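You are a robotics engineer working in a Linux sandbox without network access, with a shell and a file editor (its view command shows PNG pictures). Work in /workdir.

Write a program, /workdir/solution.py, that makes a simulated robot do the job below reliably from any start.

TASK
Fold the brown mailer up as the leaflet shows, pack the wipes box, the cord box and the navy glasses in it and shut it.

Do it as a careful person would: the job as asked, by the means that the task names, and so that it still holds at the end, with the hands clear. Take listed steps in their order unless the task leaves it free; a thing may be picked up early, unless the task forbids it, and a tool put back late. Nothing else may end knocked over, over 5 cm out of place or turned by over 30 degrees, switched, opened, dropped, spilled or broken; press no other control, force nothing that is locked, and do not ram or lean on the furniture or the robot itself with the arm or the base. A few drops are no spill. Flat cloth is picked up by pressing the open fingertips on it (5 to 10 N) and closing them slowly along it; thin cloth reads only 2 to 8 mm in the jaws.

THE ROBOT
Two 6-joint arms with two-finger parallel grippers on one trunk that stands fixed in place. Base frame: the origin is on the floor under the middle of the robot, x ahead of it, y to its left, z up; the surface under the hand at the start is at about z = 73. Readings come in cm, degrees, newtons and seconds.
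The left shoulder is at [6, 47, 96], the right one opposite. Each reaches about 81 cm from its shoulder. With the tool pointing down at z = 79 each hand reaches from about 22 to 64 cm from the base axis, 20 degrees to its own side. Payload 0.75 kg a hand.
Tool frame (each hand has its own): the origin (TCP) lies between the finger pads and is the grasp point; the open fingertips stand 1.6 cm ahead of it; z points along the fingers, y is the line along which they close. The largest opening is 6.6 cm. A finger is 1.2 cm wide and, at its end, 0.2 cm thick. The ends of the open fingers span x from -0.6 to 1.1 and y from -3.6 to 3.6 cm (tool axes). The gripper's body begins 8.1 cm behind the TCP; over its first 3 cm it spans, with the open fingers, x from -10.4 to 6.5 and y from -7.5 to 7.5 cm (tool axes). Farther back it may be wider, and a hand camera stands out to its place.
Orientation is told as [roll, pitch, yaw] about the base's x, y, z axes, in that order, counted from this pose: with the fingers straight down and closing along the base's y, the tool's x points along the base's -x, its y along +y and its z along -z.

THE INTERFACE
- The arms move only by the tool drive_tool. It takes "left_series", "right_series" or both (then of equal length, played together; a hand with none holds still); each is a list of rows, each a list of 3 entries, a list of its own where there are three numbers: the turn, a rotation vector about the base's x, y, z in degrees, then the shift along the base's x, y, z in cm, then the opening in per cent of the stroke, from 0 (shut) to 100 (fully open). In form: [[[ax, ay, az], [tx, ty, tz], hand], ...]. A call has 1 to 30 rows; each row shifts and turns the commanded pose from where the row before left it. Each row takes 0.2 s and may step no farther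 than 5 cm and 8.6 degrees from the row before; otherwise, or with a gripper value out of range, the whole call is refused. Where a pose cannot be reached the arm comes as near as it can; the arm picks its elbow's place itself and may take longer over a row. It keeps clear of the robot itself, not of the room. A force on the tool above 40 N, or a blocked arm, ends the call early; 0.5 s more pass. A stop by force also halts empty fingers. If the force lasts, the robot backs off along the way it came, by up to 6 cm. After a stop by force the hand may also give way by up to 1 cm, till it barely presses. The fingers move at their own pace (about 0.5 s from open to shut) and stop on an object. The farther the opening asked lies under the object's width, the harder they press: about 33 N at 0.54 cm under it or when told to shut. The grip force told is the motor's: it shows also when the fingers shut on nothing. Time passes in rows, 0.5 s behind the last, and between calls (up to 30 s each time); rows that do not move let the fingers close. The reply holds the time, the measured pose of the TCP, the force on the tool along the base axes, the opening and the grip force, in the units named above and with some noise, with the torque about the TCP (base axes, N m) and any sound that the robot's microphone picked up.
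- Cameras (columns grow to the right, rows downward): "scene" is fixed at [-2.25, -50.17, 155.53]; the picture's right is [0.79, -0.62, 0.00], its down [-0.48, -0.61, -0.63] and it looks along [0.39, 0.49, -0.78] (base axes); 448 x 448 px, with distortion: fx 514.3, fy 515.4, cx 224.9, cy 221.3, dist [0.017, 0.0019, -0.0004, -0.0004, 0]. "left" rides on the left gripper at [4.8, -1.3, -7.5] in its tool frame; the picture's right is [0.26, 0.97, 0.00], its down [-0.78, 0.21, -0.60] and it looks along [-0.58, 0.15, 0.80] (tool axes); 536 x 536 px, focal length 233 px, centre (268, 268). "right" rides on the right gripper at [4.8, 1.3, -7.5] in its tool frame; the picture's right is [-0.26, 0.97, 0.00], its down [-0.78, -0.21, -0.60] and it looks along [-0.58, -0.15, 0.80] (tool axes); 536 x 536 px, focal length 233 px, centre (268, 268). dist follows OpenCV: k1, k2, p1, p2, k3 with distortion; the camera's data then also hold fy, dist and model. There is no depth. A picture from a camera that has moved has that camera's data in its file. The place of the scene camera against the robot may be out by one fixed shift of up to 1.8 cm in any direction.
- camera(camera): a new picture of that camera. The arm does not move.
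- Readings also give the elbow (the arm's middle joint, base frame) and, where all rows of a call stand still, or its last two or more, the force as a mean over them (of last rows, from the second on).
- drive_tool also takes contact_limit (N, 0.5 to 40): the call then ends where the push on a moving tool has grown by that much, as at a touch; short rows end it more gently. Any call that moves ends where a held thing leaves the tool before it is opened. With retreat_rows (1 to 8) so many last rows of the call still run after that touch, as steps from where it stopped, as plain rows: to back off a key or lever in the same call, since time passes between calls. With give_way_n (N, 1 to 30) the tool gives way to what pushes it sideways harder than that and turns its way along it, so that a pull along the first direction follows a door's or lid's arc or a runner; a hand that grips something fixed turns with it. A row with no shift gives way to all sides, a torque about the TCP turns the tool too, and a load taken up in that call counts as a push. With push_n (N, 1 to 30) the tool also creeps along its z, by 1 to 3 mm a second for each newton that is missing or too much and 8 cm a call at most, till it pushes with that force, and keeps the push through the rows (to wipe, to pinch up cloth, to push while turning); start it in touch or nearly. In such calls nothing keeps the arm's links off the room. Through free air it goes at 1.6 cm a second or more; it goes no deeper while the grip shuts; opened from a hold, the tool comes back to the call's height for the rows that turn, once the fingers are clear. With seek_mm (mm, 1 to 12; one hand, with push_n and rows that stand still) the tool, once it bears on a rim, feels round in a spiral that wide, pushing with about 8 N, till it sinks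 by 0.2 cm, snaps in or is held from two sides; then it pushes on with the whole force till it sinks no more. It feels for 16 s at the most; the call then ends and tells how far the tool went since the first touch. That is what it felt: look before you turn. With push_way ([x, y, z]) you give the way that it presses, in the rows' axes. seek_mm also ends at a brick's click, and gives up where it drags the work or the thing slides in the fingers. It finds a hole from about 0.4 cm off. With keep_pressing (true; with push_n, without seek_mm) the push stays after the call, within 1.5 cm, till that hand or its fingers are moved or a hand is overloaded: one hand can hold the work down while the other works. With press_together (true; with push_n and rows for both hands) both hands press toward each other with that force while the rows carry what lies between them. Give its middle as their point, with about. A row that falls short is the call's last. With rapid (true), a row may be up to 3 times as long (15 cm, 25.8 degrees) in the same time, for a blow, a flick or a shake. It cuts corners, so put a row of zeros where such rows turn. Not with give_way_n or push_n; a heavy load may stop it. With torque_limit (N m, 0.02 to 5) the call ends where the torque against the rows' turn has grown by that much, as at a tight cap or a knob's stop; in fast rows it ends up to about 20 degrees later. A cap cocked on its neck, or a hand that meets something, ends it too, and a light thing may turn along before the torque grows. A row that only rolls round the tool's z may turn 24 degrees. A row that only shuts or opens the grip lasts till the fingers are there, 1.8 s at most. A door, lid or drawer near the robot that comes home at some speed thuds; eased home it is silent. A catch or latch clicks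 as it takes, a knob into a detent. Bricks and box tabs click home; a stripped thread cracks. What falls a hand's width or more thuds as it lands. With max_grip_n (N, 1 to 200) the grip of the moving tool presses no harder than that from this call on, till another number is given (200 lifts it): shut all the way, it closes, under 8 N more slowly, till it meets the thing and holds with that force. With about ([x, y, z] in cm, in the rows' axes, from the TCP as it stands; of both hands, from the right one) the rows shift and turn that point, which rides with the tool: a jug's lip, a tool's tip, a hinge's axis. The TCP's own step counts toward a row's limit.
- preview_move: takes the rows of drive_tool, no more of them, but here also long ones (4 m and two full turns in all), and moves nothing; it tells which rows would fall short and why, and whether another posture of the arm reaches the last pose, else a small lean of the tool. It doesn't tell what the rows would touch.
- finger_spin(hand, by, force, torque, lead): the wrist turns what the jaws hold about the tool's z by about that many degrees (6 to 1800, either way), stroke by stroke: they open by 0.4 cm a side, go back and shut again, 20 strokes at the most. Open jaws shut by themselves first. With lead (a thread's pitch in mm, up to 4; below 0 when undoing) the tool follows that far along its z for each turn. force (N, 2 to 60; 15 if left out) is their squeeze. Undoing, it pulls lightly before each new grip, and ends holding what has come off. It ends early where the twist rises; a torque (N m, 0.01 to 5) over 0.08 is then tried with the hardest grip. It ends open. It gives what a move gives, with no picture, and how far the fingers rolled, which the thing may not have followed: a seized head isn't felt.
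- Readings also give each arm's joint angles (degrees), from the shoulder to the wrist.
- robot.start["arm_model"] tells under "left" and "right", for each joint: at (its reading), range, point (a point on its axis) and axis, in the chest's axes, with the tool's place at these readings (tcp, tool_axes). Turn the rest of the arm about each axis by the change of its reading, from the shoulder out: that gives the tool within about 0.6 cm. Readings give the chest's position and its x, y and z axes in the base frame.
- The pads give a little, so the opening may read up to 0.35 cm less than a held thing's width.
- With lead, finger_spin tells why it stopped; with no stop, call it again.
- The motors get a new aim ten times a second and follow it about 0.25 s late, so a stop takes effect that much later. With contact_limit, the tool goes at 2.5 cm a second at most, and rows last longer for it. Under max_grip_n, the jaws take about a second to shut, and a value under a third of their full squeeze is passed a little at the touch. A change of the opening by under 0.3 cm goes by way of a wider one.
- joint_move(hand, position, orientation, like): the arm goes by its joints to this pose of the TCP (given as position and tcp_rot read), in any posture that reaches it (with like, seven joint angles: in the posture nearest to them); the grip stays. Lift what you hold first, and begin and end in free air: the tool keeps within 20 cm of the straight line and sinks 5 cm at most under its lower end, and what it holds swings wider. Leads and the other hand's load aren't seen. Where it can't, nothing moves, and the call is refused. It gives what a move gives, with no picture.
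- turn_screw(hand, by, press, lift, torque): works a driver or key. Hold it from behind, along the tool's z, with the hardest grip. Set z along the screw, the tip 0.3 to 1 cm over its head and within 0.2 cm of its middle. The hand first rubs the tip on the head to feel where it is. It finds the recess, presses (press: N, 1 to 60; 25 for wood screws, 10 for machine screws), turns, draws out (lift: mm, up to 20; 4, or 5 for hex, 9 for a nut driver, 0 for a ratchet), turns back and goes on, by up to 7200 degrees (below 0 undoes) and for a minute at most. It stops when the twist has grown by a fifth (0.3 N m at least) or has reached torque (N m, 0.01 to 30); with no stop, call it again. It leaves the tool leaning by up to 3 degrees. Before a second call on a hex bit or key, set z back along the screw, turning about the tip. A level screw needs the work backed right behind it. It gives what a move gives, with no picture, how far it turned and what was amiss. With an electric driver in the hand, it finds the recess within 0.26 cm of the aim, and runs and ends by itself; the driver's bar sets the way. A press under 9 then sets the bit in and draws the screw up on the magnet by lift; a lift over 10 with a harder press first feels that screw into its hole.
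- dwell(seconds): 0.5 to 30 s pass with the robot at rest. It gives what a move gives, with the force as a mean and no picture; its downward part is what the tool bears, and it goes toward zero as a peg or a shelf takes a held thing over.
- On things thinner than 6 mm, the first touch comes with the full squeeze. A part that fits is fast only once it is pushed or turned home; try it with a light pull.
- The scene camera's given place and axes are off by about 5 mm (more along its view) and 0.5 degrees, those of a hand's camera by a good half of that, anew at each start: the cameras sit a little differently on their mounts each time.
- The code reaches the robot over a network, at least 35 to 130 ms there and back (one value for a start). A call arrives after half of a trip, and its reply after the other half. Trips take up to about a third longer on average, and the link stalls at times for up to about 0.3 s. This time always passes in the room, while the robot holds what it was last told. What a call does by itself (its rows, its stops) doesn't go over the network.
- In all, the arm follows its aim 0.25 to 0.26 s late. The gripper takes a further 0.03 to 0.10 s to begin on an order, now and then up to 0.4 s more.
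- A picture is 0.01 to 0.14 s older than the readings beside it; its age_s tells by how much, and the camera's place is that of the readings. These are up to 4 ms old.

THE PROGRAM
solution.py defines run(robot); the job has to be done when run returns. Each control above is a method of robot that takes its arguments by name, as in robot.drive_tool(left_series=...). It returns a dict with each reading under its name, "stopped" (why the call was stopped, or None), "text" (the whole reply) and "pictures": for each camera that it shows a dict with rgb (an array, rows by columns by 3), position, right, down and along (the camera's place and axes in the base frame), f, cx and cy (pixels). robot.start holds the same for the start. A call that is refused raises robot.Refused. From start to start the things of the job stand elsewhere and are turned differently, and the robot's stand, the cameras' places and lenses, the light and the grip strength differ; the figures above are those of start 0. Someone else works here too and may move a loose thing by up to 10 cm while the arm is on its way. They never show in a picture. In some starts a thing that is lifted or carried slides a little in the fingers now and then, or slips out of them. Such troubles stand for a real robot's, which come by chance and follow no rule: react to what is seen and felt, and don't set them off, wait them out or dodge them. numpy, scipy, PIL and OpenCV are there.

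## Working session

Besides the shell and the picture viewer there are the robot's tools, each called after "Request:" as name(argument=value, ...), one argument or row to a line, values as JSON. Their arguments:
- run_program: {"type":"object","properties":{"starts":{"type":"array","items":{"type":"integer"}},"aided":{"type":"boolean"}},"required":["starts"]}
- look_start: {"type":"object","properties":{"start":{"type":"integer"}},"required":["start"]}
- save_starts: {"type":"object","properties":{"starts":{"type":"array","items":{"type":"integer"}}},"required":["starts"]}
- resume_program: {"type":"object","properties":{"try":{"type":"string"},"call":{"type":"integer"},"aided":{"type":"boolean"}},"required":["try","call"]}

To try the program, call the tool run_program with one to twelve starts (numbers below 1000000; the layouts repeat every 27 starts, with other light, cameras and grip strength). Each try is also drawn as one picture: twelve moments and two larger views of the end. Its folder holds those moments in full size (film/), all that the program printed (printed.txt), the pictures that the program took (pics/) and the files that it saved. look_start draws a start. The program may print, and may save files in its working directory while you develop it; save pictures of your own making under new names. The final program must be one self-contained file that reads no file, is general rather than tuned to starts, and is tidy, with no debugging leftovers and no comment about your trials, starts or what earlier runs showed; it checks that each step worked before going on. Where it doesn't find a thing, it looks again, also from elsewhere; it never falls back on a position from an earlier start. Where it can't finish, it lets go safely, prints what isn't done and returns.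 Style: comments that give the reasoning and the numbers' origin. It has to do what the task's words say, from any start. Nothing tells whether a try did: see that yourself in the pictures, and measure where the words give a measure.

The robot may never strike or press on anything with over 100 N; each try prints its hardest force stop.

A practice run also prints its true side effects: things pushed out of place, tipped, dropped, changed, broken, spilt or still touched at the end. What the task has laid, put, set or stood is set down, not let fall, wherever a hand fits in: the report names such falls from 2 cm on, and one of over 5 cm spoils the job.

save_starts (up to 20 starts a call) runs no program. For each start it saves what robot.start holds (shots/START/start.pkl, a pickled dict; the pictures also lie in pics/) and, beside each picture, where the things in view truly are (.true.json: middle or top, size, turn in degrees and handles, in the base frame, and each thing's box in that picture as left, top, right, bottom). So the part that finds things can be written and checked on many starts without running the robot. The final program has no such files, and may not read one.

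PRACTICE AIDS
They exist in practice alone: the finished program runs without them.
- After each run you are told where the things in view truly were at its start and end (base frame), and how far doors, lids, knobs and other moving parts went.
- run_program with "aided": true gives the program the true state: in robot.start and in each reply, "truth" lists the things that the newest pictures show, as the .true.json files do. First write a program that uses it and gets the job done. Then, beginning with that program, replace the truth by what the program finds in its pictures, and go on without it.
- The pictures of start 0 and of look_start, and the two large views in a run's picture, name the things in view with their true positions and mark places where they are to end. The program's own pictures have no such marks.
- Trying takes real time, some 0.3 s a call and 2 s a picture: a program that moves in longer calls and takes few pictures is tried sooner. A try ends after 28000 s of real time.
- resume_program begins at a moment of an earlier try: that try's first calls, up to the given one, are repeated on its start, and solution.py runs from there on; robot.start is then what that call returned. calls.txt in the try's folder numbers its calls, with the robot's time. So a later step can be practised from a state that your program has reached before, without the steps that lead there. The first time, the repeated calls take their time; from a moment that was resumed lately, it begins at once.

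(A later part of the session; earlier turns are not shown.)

View /workdir/out/inside_096.png

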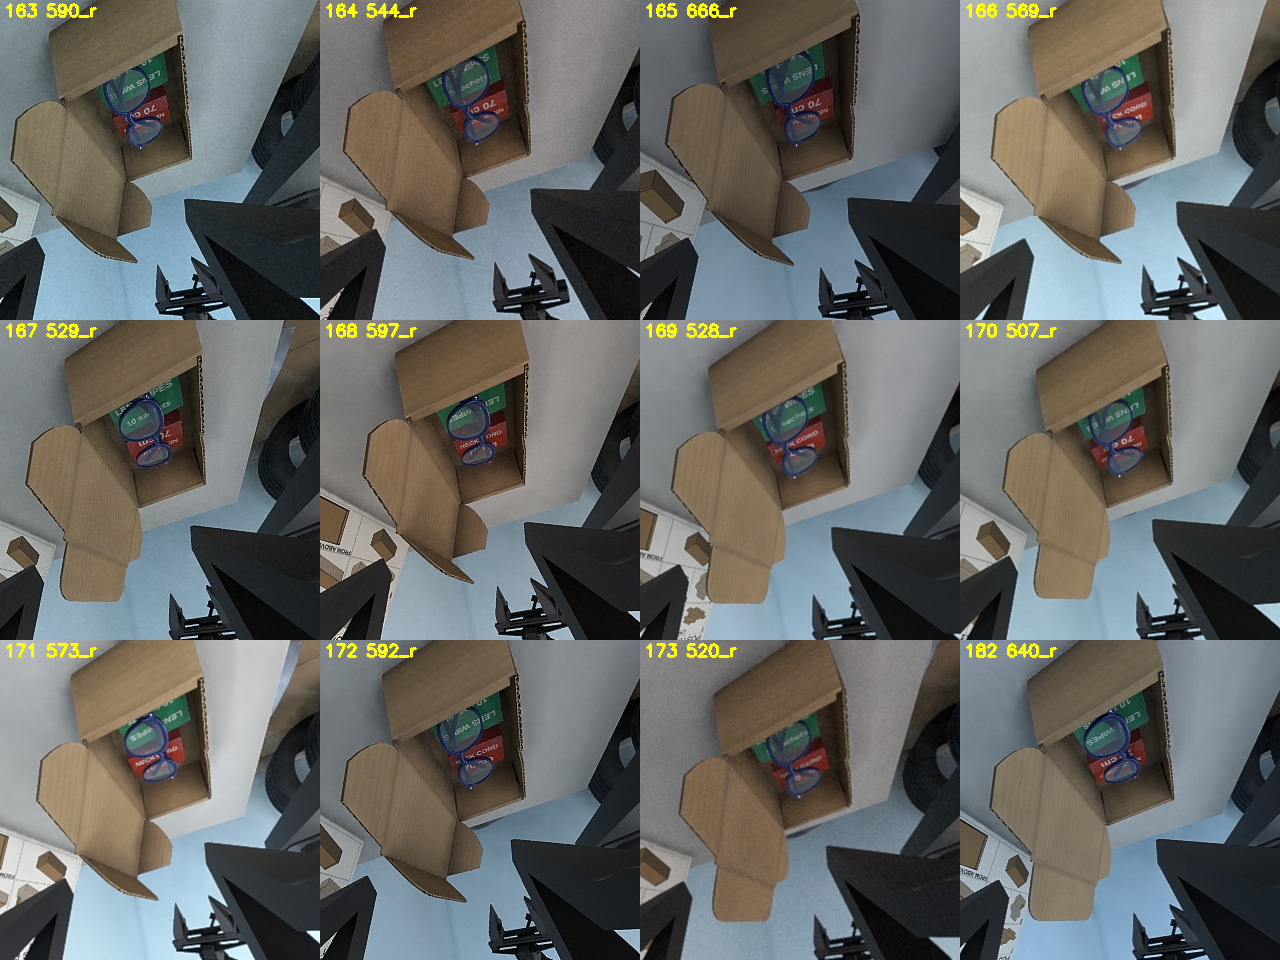

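View /workdir/runs/096_start182/film.png

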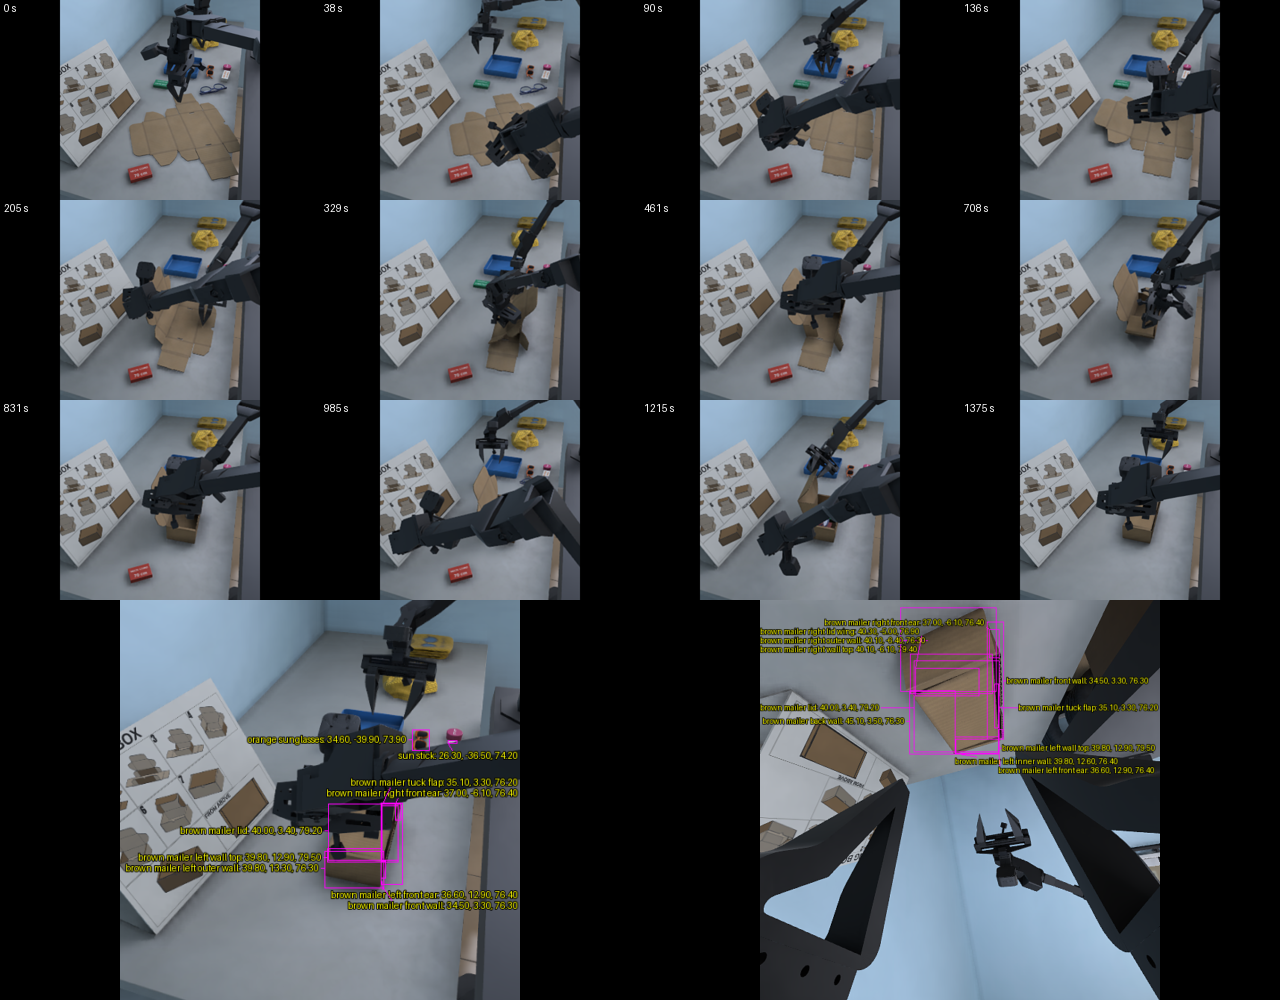

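View /workdir/runs/096_start165/film.png

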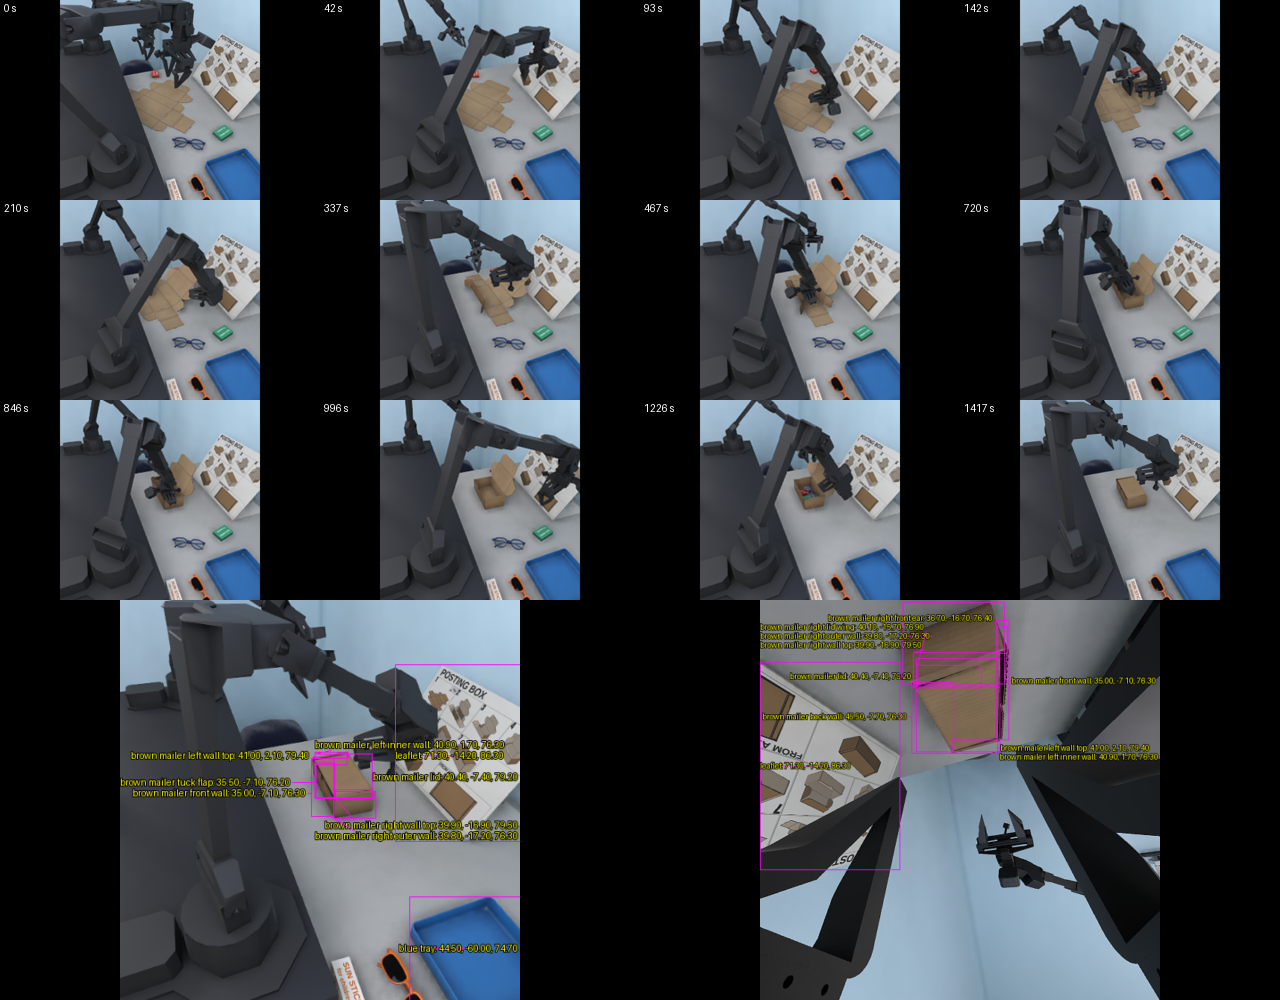

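```bash
cd /workdir; ./mk e52; cp solution.py /tmp/imp/sol_fin.py; cd /tmp/imp; python3 -c "import sol_fin"
```

```text
(no output)
```

Request:
run_program(
  starts=[182,165],
  aided=true,
)

```text
start 182: the program ran to its end; ended at 1191 s after 605 calls; force stops 0; side effects: none; picture: runs/097_start182/film.png
truly, at the start (base frame, cm): brown mailer middle [32.7, 4.1, 73.1], turned -59.0 degrees; wipes box middle [56.0, -20.4, 73.8], turned 2.0 degrees; brown mailer inside top [33.0, 4.3, 73.3], turned -59.0 degrees; cord box middle [47.3, 30.8, 73.8], turned -144.0 degrees; navy glasses middle [31.4, -23.0, 74.3], turned 32.0 degrees; brown mailer left back ear middle [33.7, 18.4, 73.1], turned to 0.0 degrees (shut 90.0, open 0.0); brown mailer left lid wing middle [41.2, 21.9, 73.1], turned to 0.0 degrees (shut 90.0, open 0.0); brown mailer back wall middle [39.9, 8.3, 73.1], turned to -0.0 degrees (shut 90.0, open 0.0); brown mailer lid middle [46.8, 12.5, 73.1], turned to -0.0 degrees (shut 90.0, open 0.0); navy glasses right temple middle [30.5, -22.5, 73.8], turned to 87.6 degrees (shut 88.0, open 0.0); navy glasses left temple middle [31.3, -22.0, 73.2], turned to 85.0 degrees (shut 85.0, open 0.0); brown mailer right inner wall middle [42.8, -13.0, 73.1], turned to -0.0 degrees (shut 90.0, open 0.0); brown mailer left outer wall middle [26.1, 15.3, 73.1], turned to -0.0 degrees (shut 90.0, open 0.0); brown mailer right wall top middle [41.1, -10.1, 73.1], turned to -0.0 degrees (shut 90.0, open 0.0); brown mailer right front ear middle [31.7, -10.2, 73.1], turned to -0.0 degrees (shut 90.0, open 0.0); brown mailer left wall top middle [24.3, 18.3, 73.1], turned to -0.0 degrees (shut 90.0, open 0.0)
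truly, at the end (base frame, cm): brown mailer right wall top middle [39.7, -4.2, 79.4], turned to 92.5 degrees (shut 90.0, open 0.0); brown mailer left wall top middle [39.6, 14.8, 79.4], turned to 93.1 degrees (shut 90.0, open 0.0); brown mailer right outer wall middle [39.7, -4.5, 76.3], turned to 89.6 degrees (shut 90.0, open 0.0); brown mailer right lid wing middle [39.8, -3.1, 76.9], turned to 97.6 degrees (shut 90.0, open 0.0); brown mailer right inner wall middle [39.7, -3.8, 76.4], turned to 86.9 degrees (shut 90.0, open 0.0); brown mailer left outer wall middle [39.6, 15.2, 76.3], turned to 89.6 degrees (shut 90.0, open 0.0); brown mailer left lid wing middle [39.7, 13.8, 76.9], turned to 94.5 degrees (shut 90.0, open 0.0); brown mailer right front ear middle [36.6, -4.2, 76.3], turned to 89.5 degrees (shut 90.0, open 0.0); brown mailer left inner wall middle [39.6, 14.5, 76.3], turned to 86.3 degrees (shut 90.0, open 0.0); brown mailer left front ear middle [36.4, 14.8, 76.3], turned to 89.5 degrees (shut 90.0, open 0.0); brown mailer lid middle [39.7, 5.3, 79.2], turned to 91.4 degrees (shut 90.0, open 0.0); brown mailer tuck flap middle [34.7, 5.3, 76.2], turned to 88.1 degrees (shut 90.0, open 0.0); brown mailer back wall middle [44.7, 5.4, 76.3], turned to 91.2 degrees (shut 90.0, open 0.0); brown mailer front wall middle [34.2, 5.3, 76.3], turned to 85.5 degrees (shut 90.0, open 0.0); sun stick middle [26.3, -36.5, 74.2], turned -94.0 degrees; orange sunglasses middle [34.6, -39.9, 73.9], turned -87.0 degrees
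truly, parts that move: brown mailer left back ear turns from 90 (shut) to 0 (open) degrees: 0 at the start, -75.5 to 163.1 on the way, 89.5 at the end; brown mailer left lid wing turns from 90 (shut) to 0 (open) degrees: 0 at the start, 0 to 172 on the way, 94.5 at the end; brown mailer back wall turns from 90 (shut) to 0 (open) degrees: -0 at the start, -0 to 161.9 on the way, 91.2 at the end; brown mailer lid turns from 90 (shut) to 0 (open) degrees: -0 at the start, -46.8 to 91.5 on the way, 91.4 at the end; navy glasses right temple turns from 88 (shut) to 0 (open) degrees: 87.6 at the start, 87.4 to 87.7 on the way, 87.6 at the end; navy glasses left temple turns from 85 (shut) to 0 (open) degrees: 85 at the start, 84.6 to 85 on the way, 85 at the end; brown mailer right inner wall turns from 90 (shut) to 0 (open) degrees: -0 at the start, -0.4 to 109.9 on the way, 86.9 at the end; brown mailer left outer wall turns from 90 (shut) to 0 (open) degrees: -0 at the start, -0.1 to 90 on the way, 89.6 at the end
END 1191s real 2006s;

start 165: the program ran to its end; ended at 1374 s after 664 calls; force stops 0; side effects: none; picture: runs/097_start165/film.png
truly, at the start (base frame, cm): brown mailer middle [27.5, -12.6, 73.1], turned -57.0 degrees; wipes box middle [51.7, -40.2, 73.8], turned -166.0 degrees; brown mailer inside top [27.8, -12.4, 73.3], turned -57.0 degrees; cord box middle [39.5, 16.8, 73.8], turned 77.0 degrees; navy glasses middle [34.6, -40.8, 74.3], turned -25.0 degrees; brown mailer left back ear middle [28.0, 1.7, 73.1], turned to 0.0 degrees (shut 90.0, open 0.0); brown mailer left outer wall middle [20.4, -1.7, 73.1], turned to -0.0 degrees (shut 90.0, open 0.0); brown mailer back wall middle [34.5, -8.1, 73.1], turned to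 -0.0 degrees (shut 90.0, open 0.0); brown mailer left lid wing middle [35.3, 5.5, 73.1], turned to 0.0 degrees (shut 90.0, open 0.0); brown mailer left wall top middle [18.5, 1.2, 73.1], turned to -0.0 degrees (shut 90.0, open 0.0); brown mailer lid middle [41.3, -3.7, 73.1], turned to -0.0 degrees (shut 90.0, open 0.0); brown mailer left inner wall middle [16.7, 4.1, 73.1], turned to -0.0 degrees (shut 90.0, open 0.0); brown mailer left front ear middle [14.3, -7.2, 73.1], turned to -0.0 degrees (shut 90.0, open 0.0); brown mailer front wall middle [20.5, -17.1, 73.1], turned to 0.0 degrees (shut 90.0, open 0.0); navy glasses right temple middle [34.5, -39.8, 73.8], turned to 87.6 degrees (shut 88.0, open 0.0); brown mailer tuck flap middle [47.8, 0.5, 73.1], turned to -0.0 degrees (shut 90.0, open 0.0)
truly, at the end (base frame, cm): brown mailer right wall top middle [39.8, -16.5, 79.4], turned to 93.3 degrees (shut 90.0, open 0.0); brown mailer left wall top middle [40.0, 2.6, 79.4], turned to 92.5 degrees (shut 90.0, open 0.0); brown mailer right outer wall middle [39.8, -16.8, 76.3], turned to 89.6 degrees (shut 90.0, open 0.0); brown mailer right lid wing middle [40.0, -15.3, 76.9], turned to 97.8 degrees (shut 90.0, open 0.0); brown mailer right inner wall middle [39.8, -16.1, 76.3], turned to 86.0 degrees (shut 90.0, open 0.0); brown mailer right front ear middle [36.6, -16.4, 76.4], turned to 89.4 degrees (shut 90.0, open 0.0); brown mailer left outer wall middle [40.0, 2.9, 76.3], turned to 89.6 degrees (shut 90.0, open 0.0); brown mailer left lid wing middle [40.2, 1.5, 76.9], turned to 97.4 degrees (shut 90.0, open 0.0); brown mailer left front ear middle [36.8, 2.6, 76.4], turned to 89.8 degrees (shut 90.0, open 0.0); brown mailer left inner wall middle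 [40.0, 2.2, 76.4], turned to 86.9 degrees (shut 90.0, open 0.0); brown mailer lid middle [40.0, -6.9, 79.2], turned to 91.4 degrees (shut 90.0, open 0.0); brown mailer back wall middle [45.0, -7.0, 76.3], turned to 91.2 degrees (shut 90.0, open 0.0); brown mailer tuck flap middle [35.0, -6.9, 76.2], turned to 88.0 degrees (shut 90.0, open 0.0); brown mailer front wall middle [34.5, -6.9, 76.3], turned to 84.3 degrees (shut 90.0, open 0.0); leaflet middle [71.1, -14.3, 86.3], turned -91.0 degrees; blue tray middle [44.5, -60.0, 74.7], turned -90.0 degrees
truly, parts that move: brown mailer left back ear turns from 90 (shut) to 0 (open) degrees: 0 at the start, -76.1 to 161.3 on the way, 89.5 at the end; brown mailer left outer wall turns from 90 (shut) to 0 (open) degrees: -0 at the start, -0.7 to 90.4 on the way, 89.6 at the end; brown mailer back wall turns from 90 (shut) to 0 (open) degrees: -0 at the start, -0 to 162.1 on the way, 91.2 at the end; brown mailer left lid wing turns from 90 (shut) to 0 (open) degrees: 0 at the start, -0.2 to 172 on the way, 97.4 at the end; brown mailer left wall top turns from 90 (shut) to 0 (open) degrees: -0 at the start, -0.9 to 98.9 on the way, 92.5 at the end; brown mailer lid turns from 90 (shut) to 0 (open) degrees: -0 at the start, -47.4 to 91.5 on the way, 91.4 at the end; brown mailer left inner wall turns from 90 (shut) to 0 (open) degrees: -0 at the start, -0 to 109.2 on the way, 86.9 at the end; brown mailer left front ear turns from 90 (shut) to 0 (open) degrees: -0 at the start, -77.7 to 172 on the way, 89.8 at the end
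END 1374s real 2277s; a finger met something beside the wipes box pack('wipes box',) 1 pack('wipes box',) 2
```

```bash
cd /workdir; cp out/solution_096.py solution.py; for s in 182 165; do echo == $s; grep -n "==\|!!\|stopped" runs/097_start$s/rep.txt | cut -c1-230; done
```

```text
== 182
4:37 == move_aside('navy glasses')) 0 t50 |
14:55 == lift_lid(1,) 0 t74 |
22:83 == raise_back(1,) 0 t132 |
28:100 == tip_blank(1,) 0 t161 |
39:136 == raise_front(1,) 0 t232 |
44:150 == crease_back(1,) 0 t271 |
49:166 == press_back(1,) 0 t305 |
60:187 == fold_ear(-1, 'back') 0 t349 |
67:213 == fold_ear(-1, 'front') 0 t405 |
70:223 == fold_ear(1, 'back') 0 t430 |
75:238 == fold_ear(1, 'front') 0 t465 |
78:249 == right_wall(1, 'front') 0 t492 |
82:260 == right_wall(1, 'back') 0 t513 |
86:271 == lift_side(1,) 0 t533 |
90:283 == raise_side(1,) 0 t561 |
95:296 == roll_side(1,) 0 t593 |
104:313 == seat_side(1,) 0 t626 |
107:323 == lift_side(-1,) 0 t645 |
113:342 == raise_side(-1,) 0 t686 |
118:354 == roll_side(-1,) 0 t718 |
127:370 == seat_side(-1,) 0 t750 |
131:385 == pack('wipes box',) 0 t778 |
143:416 == pack('cord box',) 0 t823 |
155:449 == pack('navy glasses',) 0 t874 |
167:480 == crease_tuck(-1,) 0 t918 |
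174:499 == fold_wing(1, False) 0 t958 |
179:  # 516 ['stopped in row 12 (left hand): the held thing left the tool; the commanded pose is now the measured one']
183:528 == fold_wing(-1, True) 0 t1019 |
194:570 == square_wing(-1,) 0 t1116 |
199:584 == shut_lid(-1,) 0 t1152 |
== 165
4:37 == move_aside('cord box')) 0 t54 |
14:55 == lift_lid(-1,) 0 t87 |
22:84 == raise_back(-1,) 0 t148 |
30:114 == tip_blank(-1,) 0 t212 |
41:149 == raise_front(-1,) 0 t286 |
46:163 == crease_back(-1,) 0 t326 |
51:179 == press_back(-1,) 0 t361 |
62:201 == fold_ear(1, 'back') 0 t407 |
69:226 == fold_ear(1, 'front') 0 t466 |
72:236 == fold_ear(-1, 'back') 0 t493 |
77:251 == fold_ear(-1, 'front') 0 t530 |
80:262 == right_wall(-1, 'front') 0 t559 |
84:276 == right_wall(-1, 'back') 0 t585 |
88:287 == lift_side(-1,) 0 t606 |
92:299 == raise_side(-1,) 0 t635 |
97:312 == roll_side(-1,) 0 t671 |
106:329 == seat_side(-1,) 0 t705 |
109:339 == lift_side(1,) 0 t725 |
115:357 == raise_side(1,) 0 t769 |
120:369 == roll_side(1,) 0 t803 |
129:385 == seat_side(1,) 0 t835 |
133:401 == pack('wipes box',) 0 t862 |
139:412 !! a finger met something beside the wipes box t882 l p[0.9 17.5 21.1] e[-0.1 0.2 -0. ] F[2 -1 0] g6.59 r p[14. -33.1 1.2] e[0.2 -0. 0.6] F[-5 -2 5] g6.59 |
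141:421 == pack('wipes box',) 1 t893 |
153:455 == pack('wipes box',) 2 t952 |
166:490 == pack('cord box',) 0 t1007 |
178:523 == pack('navy glasses',) 0 t1058 |
190:552 == crease_tuck(-1,) 0 t1108 |
197:571 == fold_wing(1, False) 0 t1150 |
205:598 == fold_wing(-1, True) 0 t1216 |
214:625 == square_wing(-1,) 0 t1288 |
219:640 == shut_lid(-1,) 0 t1328 |
224:  # 650 ['stopped in row 5 (right hand): the held thing left the tool; the commanded pose is now the measured one']
225:  # 651 ['stopped in row 1 (right hand): the held thing left the tool; the commanded pose is now the measured one']
```

```bash
cd /workdir; cat src/d_2fold.py
```

```text
# ---------------------------------------------------------------- folding the tray
# A crease keeps 0.55 of what it was bent beyond 9 degrees, so a panel that is to stand by itself
# has to be folded nearly flat. One hand holds the blank down while the other works.

# The lid's end is within a low hand's reach with the base at NEAR; from FAR on the hands get
# between the front wall and the robot's deck.
NEAR, FAR = 31.3, 38.5
# A side wall rolls over only if front and back wall stand at 85 to 91 degrees: if they lean out, their
# ears are too high; if they lean in, there is no room between them.
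UPRIGHT = 88.5
YIELD = 8       # rows of 0.2 s for which a crease is kept bent


def below(angle, stages):
    """The stages of a fold that lie beyond the angle which the panel already has."""
    return [stage for stage in stages if stage[0] > angle]


class Folder(Hands):
    """Folds the flat blank into an open tray."""

    def __init__(self, robot):
        super().__init__(robot)
        self.seated = set()     # the sides whose tab is in its slot

    def prise(self, side, crease, edge, inward, axes, angle, force):
        """Lift an edge that lies flat on the table, by the friction of a fingertip pushed against it.

        The hand turns half as far as the panel, or the edge would roll off the fingertip.
        """
        def at(point, push=(0, 0, 0), lift=0.0):
            fold, half = (Mailer(0, 0, 0, {crease: lift * share}) for share in (1, 0.5))
            return self.mailer.pose(side, fold.point(crease, *point), half.frames[crease][0] @ axes, STROKE,
                                    fold.frames[crease][0] @ push, (CORNER, STROKE / 2, 0))

        start = vec(*edge, 0) - inward * 0.5
        self.travel({side: at(start + Z)}, 4, 0.12)
        self.go({side: [at(start), at(start, -3 * Z)]}, pace=0.4)
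        rep('touch', side)
        edge = vec(*edge, (self.arms[side].pose().tip - at(start).tip)[2])
        # The fingertip sticks on the table at first. Eased slowly, it slides to the edge before it rises.
        easing = [at(edge, force * inward + up * Z) for up in np.linspace(-8, 2.5, 12)]
        rising = [at(edge, force * inward + 2.5 * Z, lift)
                  for lift in (*np.arange(0.5, 4, 0.5), *np.linspace(5, angle, 6))]
        self.work({side: easing + rising}, pace=0.4)
        rep('up', side)
        self.go({side: [at(edge, lift=angle), at(edge - 2 * inward, lift=angle)]}, pace=1.0, free=True)

    def lift_lid(self, side, attempt):
        """Crease the lid a little by its wing's far edge, so that the tuck flap stays off the table."""
        self.hold_down(-side, (10, -1))
        self.prise(side, "lid", (20.4, 9.9), rot_z(22) @ -X, rot_z(22) @ rot_y(5) @ aim(-90, 68), 44, 11 + attempt)
        self.look({"lid": 12})

    def peg(self, side, back, depth=2.0):
        """The shut fingers behind the side edge of the tuck flap, with the back wall at an angle."""
        bent = self.mailer.folded({"back": back})
        axes = aim(np.interp(back, (25, 60), (-72, -85)), np.interp(back, (0, 15, 100, 130), (42, 27, 27, 35)))
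        pose = bent.pose(side, bent.point("lid", 23.2, 8.1, -1.2), axes, spot=(0, 0, -2.0))
        inward = unit(pose.axes[:, 2] * (1, 1, 0))
        return shifted(pose, Z * max(0.0, TABLE + 1.15 - pose.tip[2]) + inward * (depth - 2.0))

    def raise_back(self, side, attempt):
        """Lift the lid from beneath, till the back wall keeps a slant."""
        self.hold_down(-side, (-1.5, 3))
        angle = self.mailer.angles["back"]
        beside = self.peg(side, angle - 2, depth=-0.5)
        self.travel({side: shifted(beside, 0.6 * Z)}, 3, 0.4)
        self.place({side: beside}, within=0.12)
        self.go({side: [self.peg(side, angle + more, depth=2.4) for more in (-2, 6, 15)]}, pace=0.7)
        rep('peg15', side)
        self.go({side: [self.peg(side, a, depth=2.4) for a in (30, 45, 60, 72, 84 + 6 * attempt)]}, pace=1.5)
        rep('peg', side)
        self.go({side: [*(self.peg(side, a) for a in (72, 60, 45, 27)), self.peg(side, 27, depth=-2)]},
                pace=2.0, free=True)
        self.look({"back": 26, "lid": 18})

    def tip_blank(self, side, attempt):
        """Crease the front wall by holding it down and pulling all the rest up by the tuck flap.

        The wall is too short and stiff to be prised up by friction.
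        """
        def round_tuck(back, lid, gap=5.5, front=0.0):
            heading, roll = (np.interp(back + lid, (40, 90), row) for row in ((-70, -90), (-35, 0)))
            point = self.mailer.folded({"back": back, "lid": lid}).point("lid", 23.5, 5.7, -gap / 7)
            return self.mailer.pose(side, point + 2 * HALF_DEPTH * (rot_y(-front) @ X - X), aim(heading, 24, roll), gap)

        self.hold_down(-side, (-7.0, 0.5))
        back, lid = self.mailer.angles["back"], self.mailer.angles["lid"]
        self.travel({side: round_tuck(back, lid)}, 6, 0.3)
        # Only with the lid upright can the arm lay its pads flat on the flap.
        self.go({side: [round_tuck(45, 20), round_tuck(66, 24)]}, pace=1.5)
        self.go({side: round_tuck(66, 24, 0.0)}, rest=3, max_grip_n=200)
        rep('pinched', side)
        self.work({side: [round_tuck(66, 24, 0.0, front) for front in (15, 30, 46 + 4 * attempt)]}, pace=1.0)
        rep('tipped', *SIDES)
        self.go({side: round_tuck(66, 24, 0.0, 15)}, pace=1.5)
        last = round_tuck(back + 15, lid, front=14)
        self.go({side: [round_tuck(66, 24, front=15)] * 3 + [last, backed(last, 6)]}, pace=1.5, free=True)
        rep('off')
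        # The blank stays tipped while the wall is held, so it is let down slowly.
        self.go({-side: shifted(self.arms[-side].goal, 1.5 * Z)}, pace=0.15)
        self.mailer = self.mailer.folded({"front": 14})
        self.travel({side: self.lookout(side)})
        self.hold_down(-side, (2.8, 1.5))
        self.look({"front": 14, "back": back})

    def flatten(self, side, press, angle):
        """Press a wall nearly flat, and give the crease time to yield.

        At 148 degrees the ears' roots bear on the base, and it takes some 30 N at the wall's top to bend the ears
        back. The push is raised by what the reading leaves below the 40 N that stop the robot.
        """
        arm, force = self.arms[side], 10.0
        self.work({side: [press(141, force), press(angle, force)]}, pace=0.4, rest=2)
        for _ in range(5):
            rep(f'flat {force:.0f}', side)
            if self.halted or (arm.pose().tip - press(angle).tip)[2] < 0.25:
                break
            force = min(force + 0.6 * (36 - np.linalg.norm(arm.force)), 30)
            self.work({side: press(angle, force)}, rest=2)
        self.work({side: press(angle, force)}, rest=YIELD)
        rep('flat', side)

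    def raise_front(self, side, attempt):
        """Hook a fingertip behind the front wall's edge and fold it over."""
        def hook(angle, force=0.0, clear=0.0):
            radius, depth = (WALL, np.interp(angle, (25, 90), (room, 1.2))) if angle < 105 else (5.8 - 0.2 * attempt, 0)
            edge = self.mailer.folded({"front": angle}).point("front", -HALF_DEPTH - radius, 5.5, 0)
            push = unit((1, 0, np.interp(angle, (20, 90, 135, 160), (0.4, 0, -1.5, -2.5))))
            return self.mailer.pose(side, edge - clear * X, rot_y(-4 - 0.15 * min(angle, 135)) @ aim(-90, 75, 180),
                                    STROKE, force * push, (-CORNER, STROKE / 2 + 0.1, -depth))

        self.hold_down(-side, (2.8, 1.5))
        start = self.mailer.angles["front"]
        room = min(1.2, WALL * sin(start) - 0.3)
        self.travel({side: hook(start, clear=0.8)}, 4, 0.12)
        self.go({side: [hook(*stage) for stage in ((start, 5 + attempt), *below(start, ((35, 7), (50, 6))))]}, pace=0.5)
        self.work({side: [hook(*stage) for stage in below(start, ((65, 5), (80, 4), (95, 4), (115, 4), (135, 5)))]},
                  pace=0.8)
        rep('135', side)
        self.flatten(side, hook, 163)
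        last = hook(70, clear=0.8)
        self.go({side: [hook(135), hook(110), hook(85), last, backed(last, 3)]}, pace=1.0, free=True)
        self.look({"front": 92, ("front ear", LEFT): -42, ("front ear", RIGHT): -42})

    def hold_strip(self, side):
        """Hold a side's strip with spread fingers, which keeps the blank from turning.

        Until then the lid's weight tips the blank back by 26 degrees, which draws the strip's near edge in by 1.5 cm.
        """
        self.hold_down(side, (0.6, 17.5), aim(-90, 45), 6.2)

    def crease_back(self, side, attempt):
        """Swing the lid forward as far as the back wall follows it."""
        self.hold_strip(-side)
        angle = self.mailer.angles["back"] - 5
        self.travel({side: self.peg(side, angle, depth=-2)}, 3, 0.2)
        self.work({side: [self.peg(side, a) for a in np.linspace(angle, 140 + 2 * attempt, 9)]}, pace=1.5)
        rep('140', *SIDES)
        self.go({side: [*(self.peg(side, a) for a in (130, 115, 100, 85, 70)), self.peg(side, 68, depth=-4)]},
                pace=2.5, free=True)
        self.look({"back": 65, "lid": 10})

    def press_back(self, side, attempt):
        """Press the back wall down, and bend the lid back, out of the way of the front wall and of the side walls."""
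        def press(angle, force=0.0, clear=0.0):
            v, heading, dip, roll = (np.interp(angle, (75, 100, 120, 141, 155), row) for row in (
                (7.6, 6.8, 5.5, 5.5, 5.5), (-110, -114, -122, -135, -135), (32, 38, 48, 58, 75), (0, 0, -6, -12, -12)))
            point = self.mailer.folded({"back": angle}).point("back", 11.2, v, -0.25) + clear * X
            return self.mailer.pose(side, point, aim(heading, dip, roll),
                                    push=force * unit((-1, 0, np.interp(angle, (90, 135), (0, -2.5)))))

        def behind_lid(lid, depth=2.0, clear=0.0):
            point = self.mailer.folded({"lid": lid}).point("lid", 23.4, 8.1, 1.5 + clear)
            return self.mailer.pose(-side, point, aim(-94, 27), spot=(0, 0, -depth))

        self.hold_strip(-side)
        start, lid = self.mailer.angles["back"], min(self.mailer.angles["lid"], 13)
        self.travel({side: press(min(start, 75), clear=1.8)}, 7, 0.3)
        self.work({side: [press(75, 1, 0.8), press(100, 2), press(120, 3), press(135, 5), press(141, 10)]}, pace=0.8)
        rep('141', side)
        if lid > -6:
            self.mailer = self.mailer.folded({"back": 141, "lid": lid})
            self.travel({-side: behind_lid(lid, -1, 0.8)}, 5, 0.5)
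            self.work({-side: [behind_lid(lid, 2, 0.8),
                               *(behind_lid(angle) for angle in (-15, -35, -52 - 3 * attempt))],
                       side: [press(141, force) for force in (10, 14, 16, 18)]}, pace=1.2)
            rep('-52', *SIDES)
            self.go({-side: [behind_lid(-35), behind_lid(-12, 2, 0.8), behind_lid(-12, -3, 0.8)],
                     side: press(143, 13)}, pace=1.5)
            self.mailer = self.mailer.folded({"back": 146, "lid": -19,
                                              ("back ear", LEFT): -20, ("back ear", RIGHT): -20})
            self.hold_strip(-side)
        self.flatten(side, press, 162)
        self.go({side: [press(135, 3), press(120, 1), press(100), press(78, clear=1.2)]}, pace=1.0, free=True)
        self.look({"back": 91, "lid": -19, ("back ear", LEFT): -40, ("back ear", RIGHT): -40})

    def hold_base(self, side):
        """Hold the base with the hand leaning out over the side wall, clear of the lid."""
        self.hold_down(side, (-0.3, 3.2), rot_x(-22) @ aim(0, 78, 180))

    def fold_ear(self, side, wall, attempt):
        """Sweep an ear flat against its wall with the shut fingertips. Low down, that leaves the wall standing."""
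        def sweep(angle, radius, force=0.0):
            heading, dip, roll, height = (np.interp(angle, (-45, -10, 25, 90, 140), row) for row in rows)
            behind, ahead = (self.mailer.folded({(ear, LEFT): angle}).point(
                (ear, LEFT), end * (HALF_DEPTH + height), EAR_CREASE + radius, z) for z in (-0.4, 0.6))
            return self.mailer.pose(side, behind, aim(heading, dip, roll), push=force * (ahead - behind))

        if wall == "back":      # the hand has to pass under the lid's wing
            rows = (-108, -106, -90, -75, -64), (45, 46, 47, 43, 39), (5, -20, -35, -85, -90), (3, 2.6, 1.7, 1.6, 1.6)
        else:
            rows = (-92, -92, -92, -92, -106), [48] * 5, [-128] * 5, [1.6] * 5
        ear, end = wall + " ear", PANELS[wall].out[0]
        self.hold_base(-side)
        start = self.mailer.angles[ear, side]
        self.travel({side: shifted(sweep(min(start, 30) - 5, 3.8), 2.1 * end * self.mailer.axes[:, 0])}, 6, 0.3)
        self.work({side: [*(sweep(angle, 3.7, 3.5) for angle in np.linspace(min(start, 30) + 15, 90, 6)),
                          sweep(115, 3.4, 3), sweep(140, 3.2, 3), sweep(164, 3.2, 2.5 + attempt)]},
                  pace=0.6, rest=YIELD)
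        rep('160', side)
        self.go({side: [sweep(130, 3.2), sweep(95, 3.2), sweep(60, 3.2)]}, pace=1.0, free=True)
        self.look({(ear, side): 90, wall: self.mailer.angles[wall] - 6})

    def right_wall(self, side, wall, _attempt):
        """Take a wall by its ear and set it upright; the friction in its crease keeps it there."""
        def on_ear(angle, gap):
            lean = rot_y(end * (90 - angle))
            return self.mailer.pose(side, end * HALF_DEPTH * X + lean @ vec(-2.9 * end, EAR_CREASE - 0.1, 3.2),
                                    lean @ aim(0, 81 - 7 * end, 180), gap)

        end, arm = PANELS[wall].out[0], self.arms[side]
        self.hold_base(-side)
        start = self.mailer.angles[wall]
        self.travel({side: on_ear(start, 3.0)}, 6, 0.2)
        self.go({side: arm.pose()._replace(gap=0.0)}, rest=2, max_grip_n=200)
        rep('gripped', side)
        # The turn is counted from where the fingers have closed.
        off = arm.pose().tip - on_ear(start, 0.0).tip
        goal = shifted(on_ear(UPRIGHT, 0.0), off)
        self.place({side: goal}, within=0.08, pace=0.2, turn_pace=2)
        rep('pushed', side)
        self.go({side: arm.goal._replace(gap=2.5)}, rest=2)
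        self.go({side: backed(arm.goal, 5)}, free=True)
        self.look({wall: UPRIGHT})

    def lift_side(self, side, attempt):
        """Crease a side's inner wall a little, so that a finger fits under it."""
        self.hold_base(-side)
        self.prise(side, ("inner", LEFT), (-2.3, SIDE_END), -Y, rot_x(-10) @ aim(0, 84), 52, 8 + attempt)
        self.look({("inner", side): 14})

    def raise_side(self, side, attempt):
        """Scoop a side's strip up with one finger, and crease its outer wall and its top."""
        def under(angles, push=(0, 0), radius=0.6, clear=0.0, lean=42):
            bent = self.mailer.folded(dict(zip(strip(LEFT), angles)))
            return self.mailer.pose(side, bent.point(("inner", LEFT), -0.5, 16.82 + radius, -clear),
                                    rot_x(-lean) @ aim(0, 90), STROKE, (0, *push), (0, STROKE / 2, 0))

        self.hold_base(-side)
        outward = side * self.mailer.axes[:, 1]
        lifted = np.clip(sum(self.mailer.angles[name] for name in strip(side)) - 3, 8, 11.5)
        first, last = under((0, 0, lifted), radius=5.6, clear=0.6, lean=30), under((40, 38, 14), clear=0.6)
        self.travel({side: shifted(first, 1.5 * outward + Z)}, 4, 0.3)
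        self.place({side: shifted(first, 1.5 * outward)}, within=0.2)
        self.go({side: [first, under((8, 0, 14), (0, 1), 4.2, 1.1, 38), under((20, 0, 20), (-0.5, 2), 2.8, 1.1),
                        under((42, 3, 20), (-1, 1), 2.8), under((64, 5, 24), (-1, 0), 2.8)]}, pace=1.0)
        rep('64', side)
        # Friction would buckle the strip if the fingertip slid along it. So the finger lets go, and takes it anew.
        self.go({side: [under((42, 3, 18), radius=2.8), under((22, 0, 14), radius=2.5, lean=52),
                        under((20, 0, 14), lean=54),
                        *(under((angle, 4, 14), (-1, 0), lean=50) for angle in (40, 64, 88))]}, pace=1.0)
        rep('88', side)
        # The finger's back irons the narrow top down; its tip would only bend the softer inner crease.
        self.work({side: [under((93, 35, 22), (-4, -4), lean=54), under((92, 65, 26), (-3, -9), lean=48),
                          under((92, 95, 28), (0, -12 - attempt), lean=30)]}, pace=0.3, turn_pace=4, rest=YIELD)
        rep('65', side)
        self.go({side: [under((85, 55, 16), lean=34), under((62, 42, 14)), last, shifted(last, 6 * outward + Z)]},
                pace=2.0, free=True)
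        self.look(dict(zip(strip(side), (40, 40, 15))))

    def astride(self, side, inside, outside, height, force=0.0, lean=0.0, dip=72.0):
        """One fingertip on either side of a side wall, each given by its v."""
        gap = (outside - inside) / cos(lean)
        return self.mailer.pose(side, (0.4 - 0.25 * height, inside, height), rot_x(-lean) @ aim(0, dip, 180),
                                gap, -force * Z, (0, gap / 2, 0))

    def roll_side(self, side, _attempt):
        """Roll the inner wall down over the ears with one finger, while the other backs the outer wall.

        The fingers then pinch the wall low down and slide downward, which draws the tab into its slot.
        """
        def behind(angles, clear=0.0):
            _, v, z = self.mailer.folded(dict(zip(strip(LEFT), angles))).point(("inner", LEFT), 0, 18.5, -clear)
            return self.astride(side, v, v + 3.8, z, lean=14, dip=82)

        def backing(angle, height):
            v = HALF_WIDTH + WALL * cos(angle) + CARD
            return self.astride(side, v - 5.3, v, height, 0, 17, 82)

        def pinching(height, force=0.0, gap=0.7):
            return self.astride(side, EAR_CREASE - gap / 2, EAR_CREASE + gap / 2, height, force)

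        self.hold_base(-side)
        foot, top, inner = (self.mailer.angles[name] for name in strip(side))
        if top + inner < 85:
            self.travel({side: behind((foot, top, inner), 3.5)}, 0, 0.15)
            self.go({side: [behind((max(foot, 55), top, inner), 0.6), behind((max(foot, 65), top + 5, inner)),
                            behind((86, top + 15, inner + 5))]}, pace=0.7)
            rep('86', side)
            self.work({side: self.astride(side, 7.3, 11.1, 6.8, 4, 8)}, pace=0.4)
        else:
            # A strip that has sprung back is stood up by its outer wall first, or it would come down on the ears.
            self.travel({side: backing(foot - 8, 9.5)}, 3, 0.15)
            self.go({side: [backing(foot - 8, 6.8), backing(68, 7.0), backing(90, 7.0)]}, pace=0.6)
            rep('86', side)
            self.work({side: self.astride(side, 6.9, 10.4, 5.7, 3, 12)}, pace=0.4)
            rep('over', side)
        self.work({side: self.astride(side, 7.2, 10.9, 5.3, 4, 4)}, pace=0.4)
        rep('5.5', side)
        self.work({side: [self.astride(side, 7.1, 10.8, 4.3, 2), self.astride(side, 7.1, 10.7, 1.3, 1)]}, pace=0.6)
        rep('1.3', side)
        clicks = self.rig.clicks
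        for _ in range(3):
            self.work({side: pinching(2.0)._replace(push=self.mailer.axes @ vec(0, 6 * side, 2))}, pace=0.15, rest=3)
            rep('pinched', side)
            self.work({side: [pinching(2.0, 12), pinching(0.6, 12)]}, pace=0.3, rest=1)
            rep('slid', side)
            self.work({side: [pinching(0.7, 5), pinching(0.7, 2, 2.2)]}, rest=2)
            rep('eased', side)
            if self.rig.clicks > clicks:
                break
            self.work({side: pinching(2.0, 0, 2.2)}, pace=0.5)
        self.work({side: pinching(0.9, 0, 3.4)}, rest=2)
        self.go({side: pinching(8, 0, 3.4)}, free=True)
        self.look({**dict(zip(strip(side), (90, 82, 98))), ("front ear", side): 89, ("back ear", side): 89})

    def seat_side(self, side, attempt):
        """Press on the top of a rolled side wall, so that its tab goes right home."""
        self.hold_base(-side)
        v = 9.3 - 0.1 * attempt
        self.travel({side: self.astride(side, v, v, 8)}, 2, 0.1)
        self.work({side: [self.astride(side, v, v, 6.8, force) for force in (0, 14 + 3 * attempt)]}, pace=0.4, rest=2)
        rep('top', side)
        self.go({side: [self.astride(side, v, v, z) for z in (6.8, 8.5)]}, free=True)
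        # The tab clicks as it goes home, at times already while the wall is rolled.
        if self.rig.clicks > len(self.seated) or attempt >= 2:
            self.seated.add(side)
        self.look(dict.fromkeys((*strip(side), ("front ear", side), ("back ear", side)), 90))

    def make_side(self, side):
        outer, top, inner = strip(side)

        def rolled(_=None):
            angles = self.mailer.angles
            return angles[outer] > 84 and angles[top] + angles[inner] > 160

        for wall in ("front", "back"):
            self.until(lambda _: self.seated or abs(self.mailer.angles[wall] - UPRIGHT) < 2.6,
                       self.right_wall, side, wall)
        self.until(lambda angles: 2 * angles[outer] + angles[top] + angles[inner] > 5, self.lift_side, side)
        self.until(lambda angles: angles[outer] > 25, self.raise_side, side)
        for _ in range(2):
            self.until(rolled, self.roll_side, side)
            self.until(lambda _: side in self.seated or not rolled(), self.seat_side, side)
            if rolled():
                return
            self.seated.discard(side)
        raise Trouble(f"the {NAME[side]} side wall does not stay rolled")

    def fold_tray(self, y, hand):
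        """Steps 2 to 5 of the leaflet: front and back wall up, ears in, side walls up and rolled."""
        if self.mailer.angles["back"] < 14:
            self.spot = NEAR, y
            self.until(lambda angles: angles["lid"] + 1.5 * angles["back"] > 7, self.lift_lid, hand)
            self.until(lambda angles: angles["back"] > 14, self.raise_back, hand)
        self.spot = FAR, y
        hand = LEFT if y >= 0 else RIGHT
        self.until(lambda angles: angles["front"] > 6.5, self.tip_blank, hand)
        self.until(lambda angles: angles["front"] > 74 and angles["front ear", hand] < -15, self.raise_front, hand)
        self.until(lambda angles: angles["back"] > 52, self.crease_back, hand)
        self.until(lambda angles: angles["back"] > 78 and angles["lid"] < -6, self.press_back, hand)
        for side, wall in itertools.product((-hand, hand), ("back", "front")):
            self.until(lambda angles: angles[wall + " ear", side] > 62, self.fold_ear, side, wall)
        for side in (hand, -hand):
            self.make_side(side)
```

```bash
cd /workdir; cmp solution.py runs/096_start173/solution.py && echo same-as-run-096; grep -nE "\bopen\(|pickle|truth|imwrite|imread|DEV|\brep\(|np\.load|\.save\(" solution.py; grep -nE "^(import|from) |print\(" solution.py; cp solution.py /tmp/imp/sol_fin.py; cd /tmp/imp; python3 -c "import sol_fin; print(sol_fin.run)"
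```

```text
same-as-run-096
13:import itertools
14:import re
15:from collections import namedtuple
16:from contextlib import suppress
17:from functools import cache, cached_property
19:import cv2
20:import numpy as np
21:from scipy.linalg import block_diag
22:from scipy.optimize import least_squares
23:from scipy.spatial import KDTree
24:from scipy.spatial.transform import Rotation
2202:        print(f"Stopped because {trouble}. Not done: {', '.join(job.undone)}.")
2205:        print("The mailer is folded, packed and shut.")
<function run at 0x7f17303a34c0>
```

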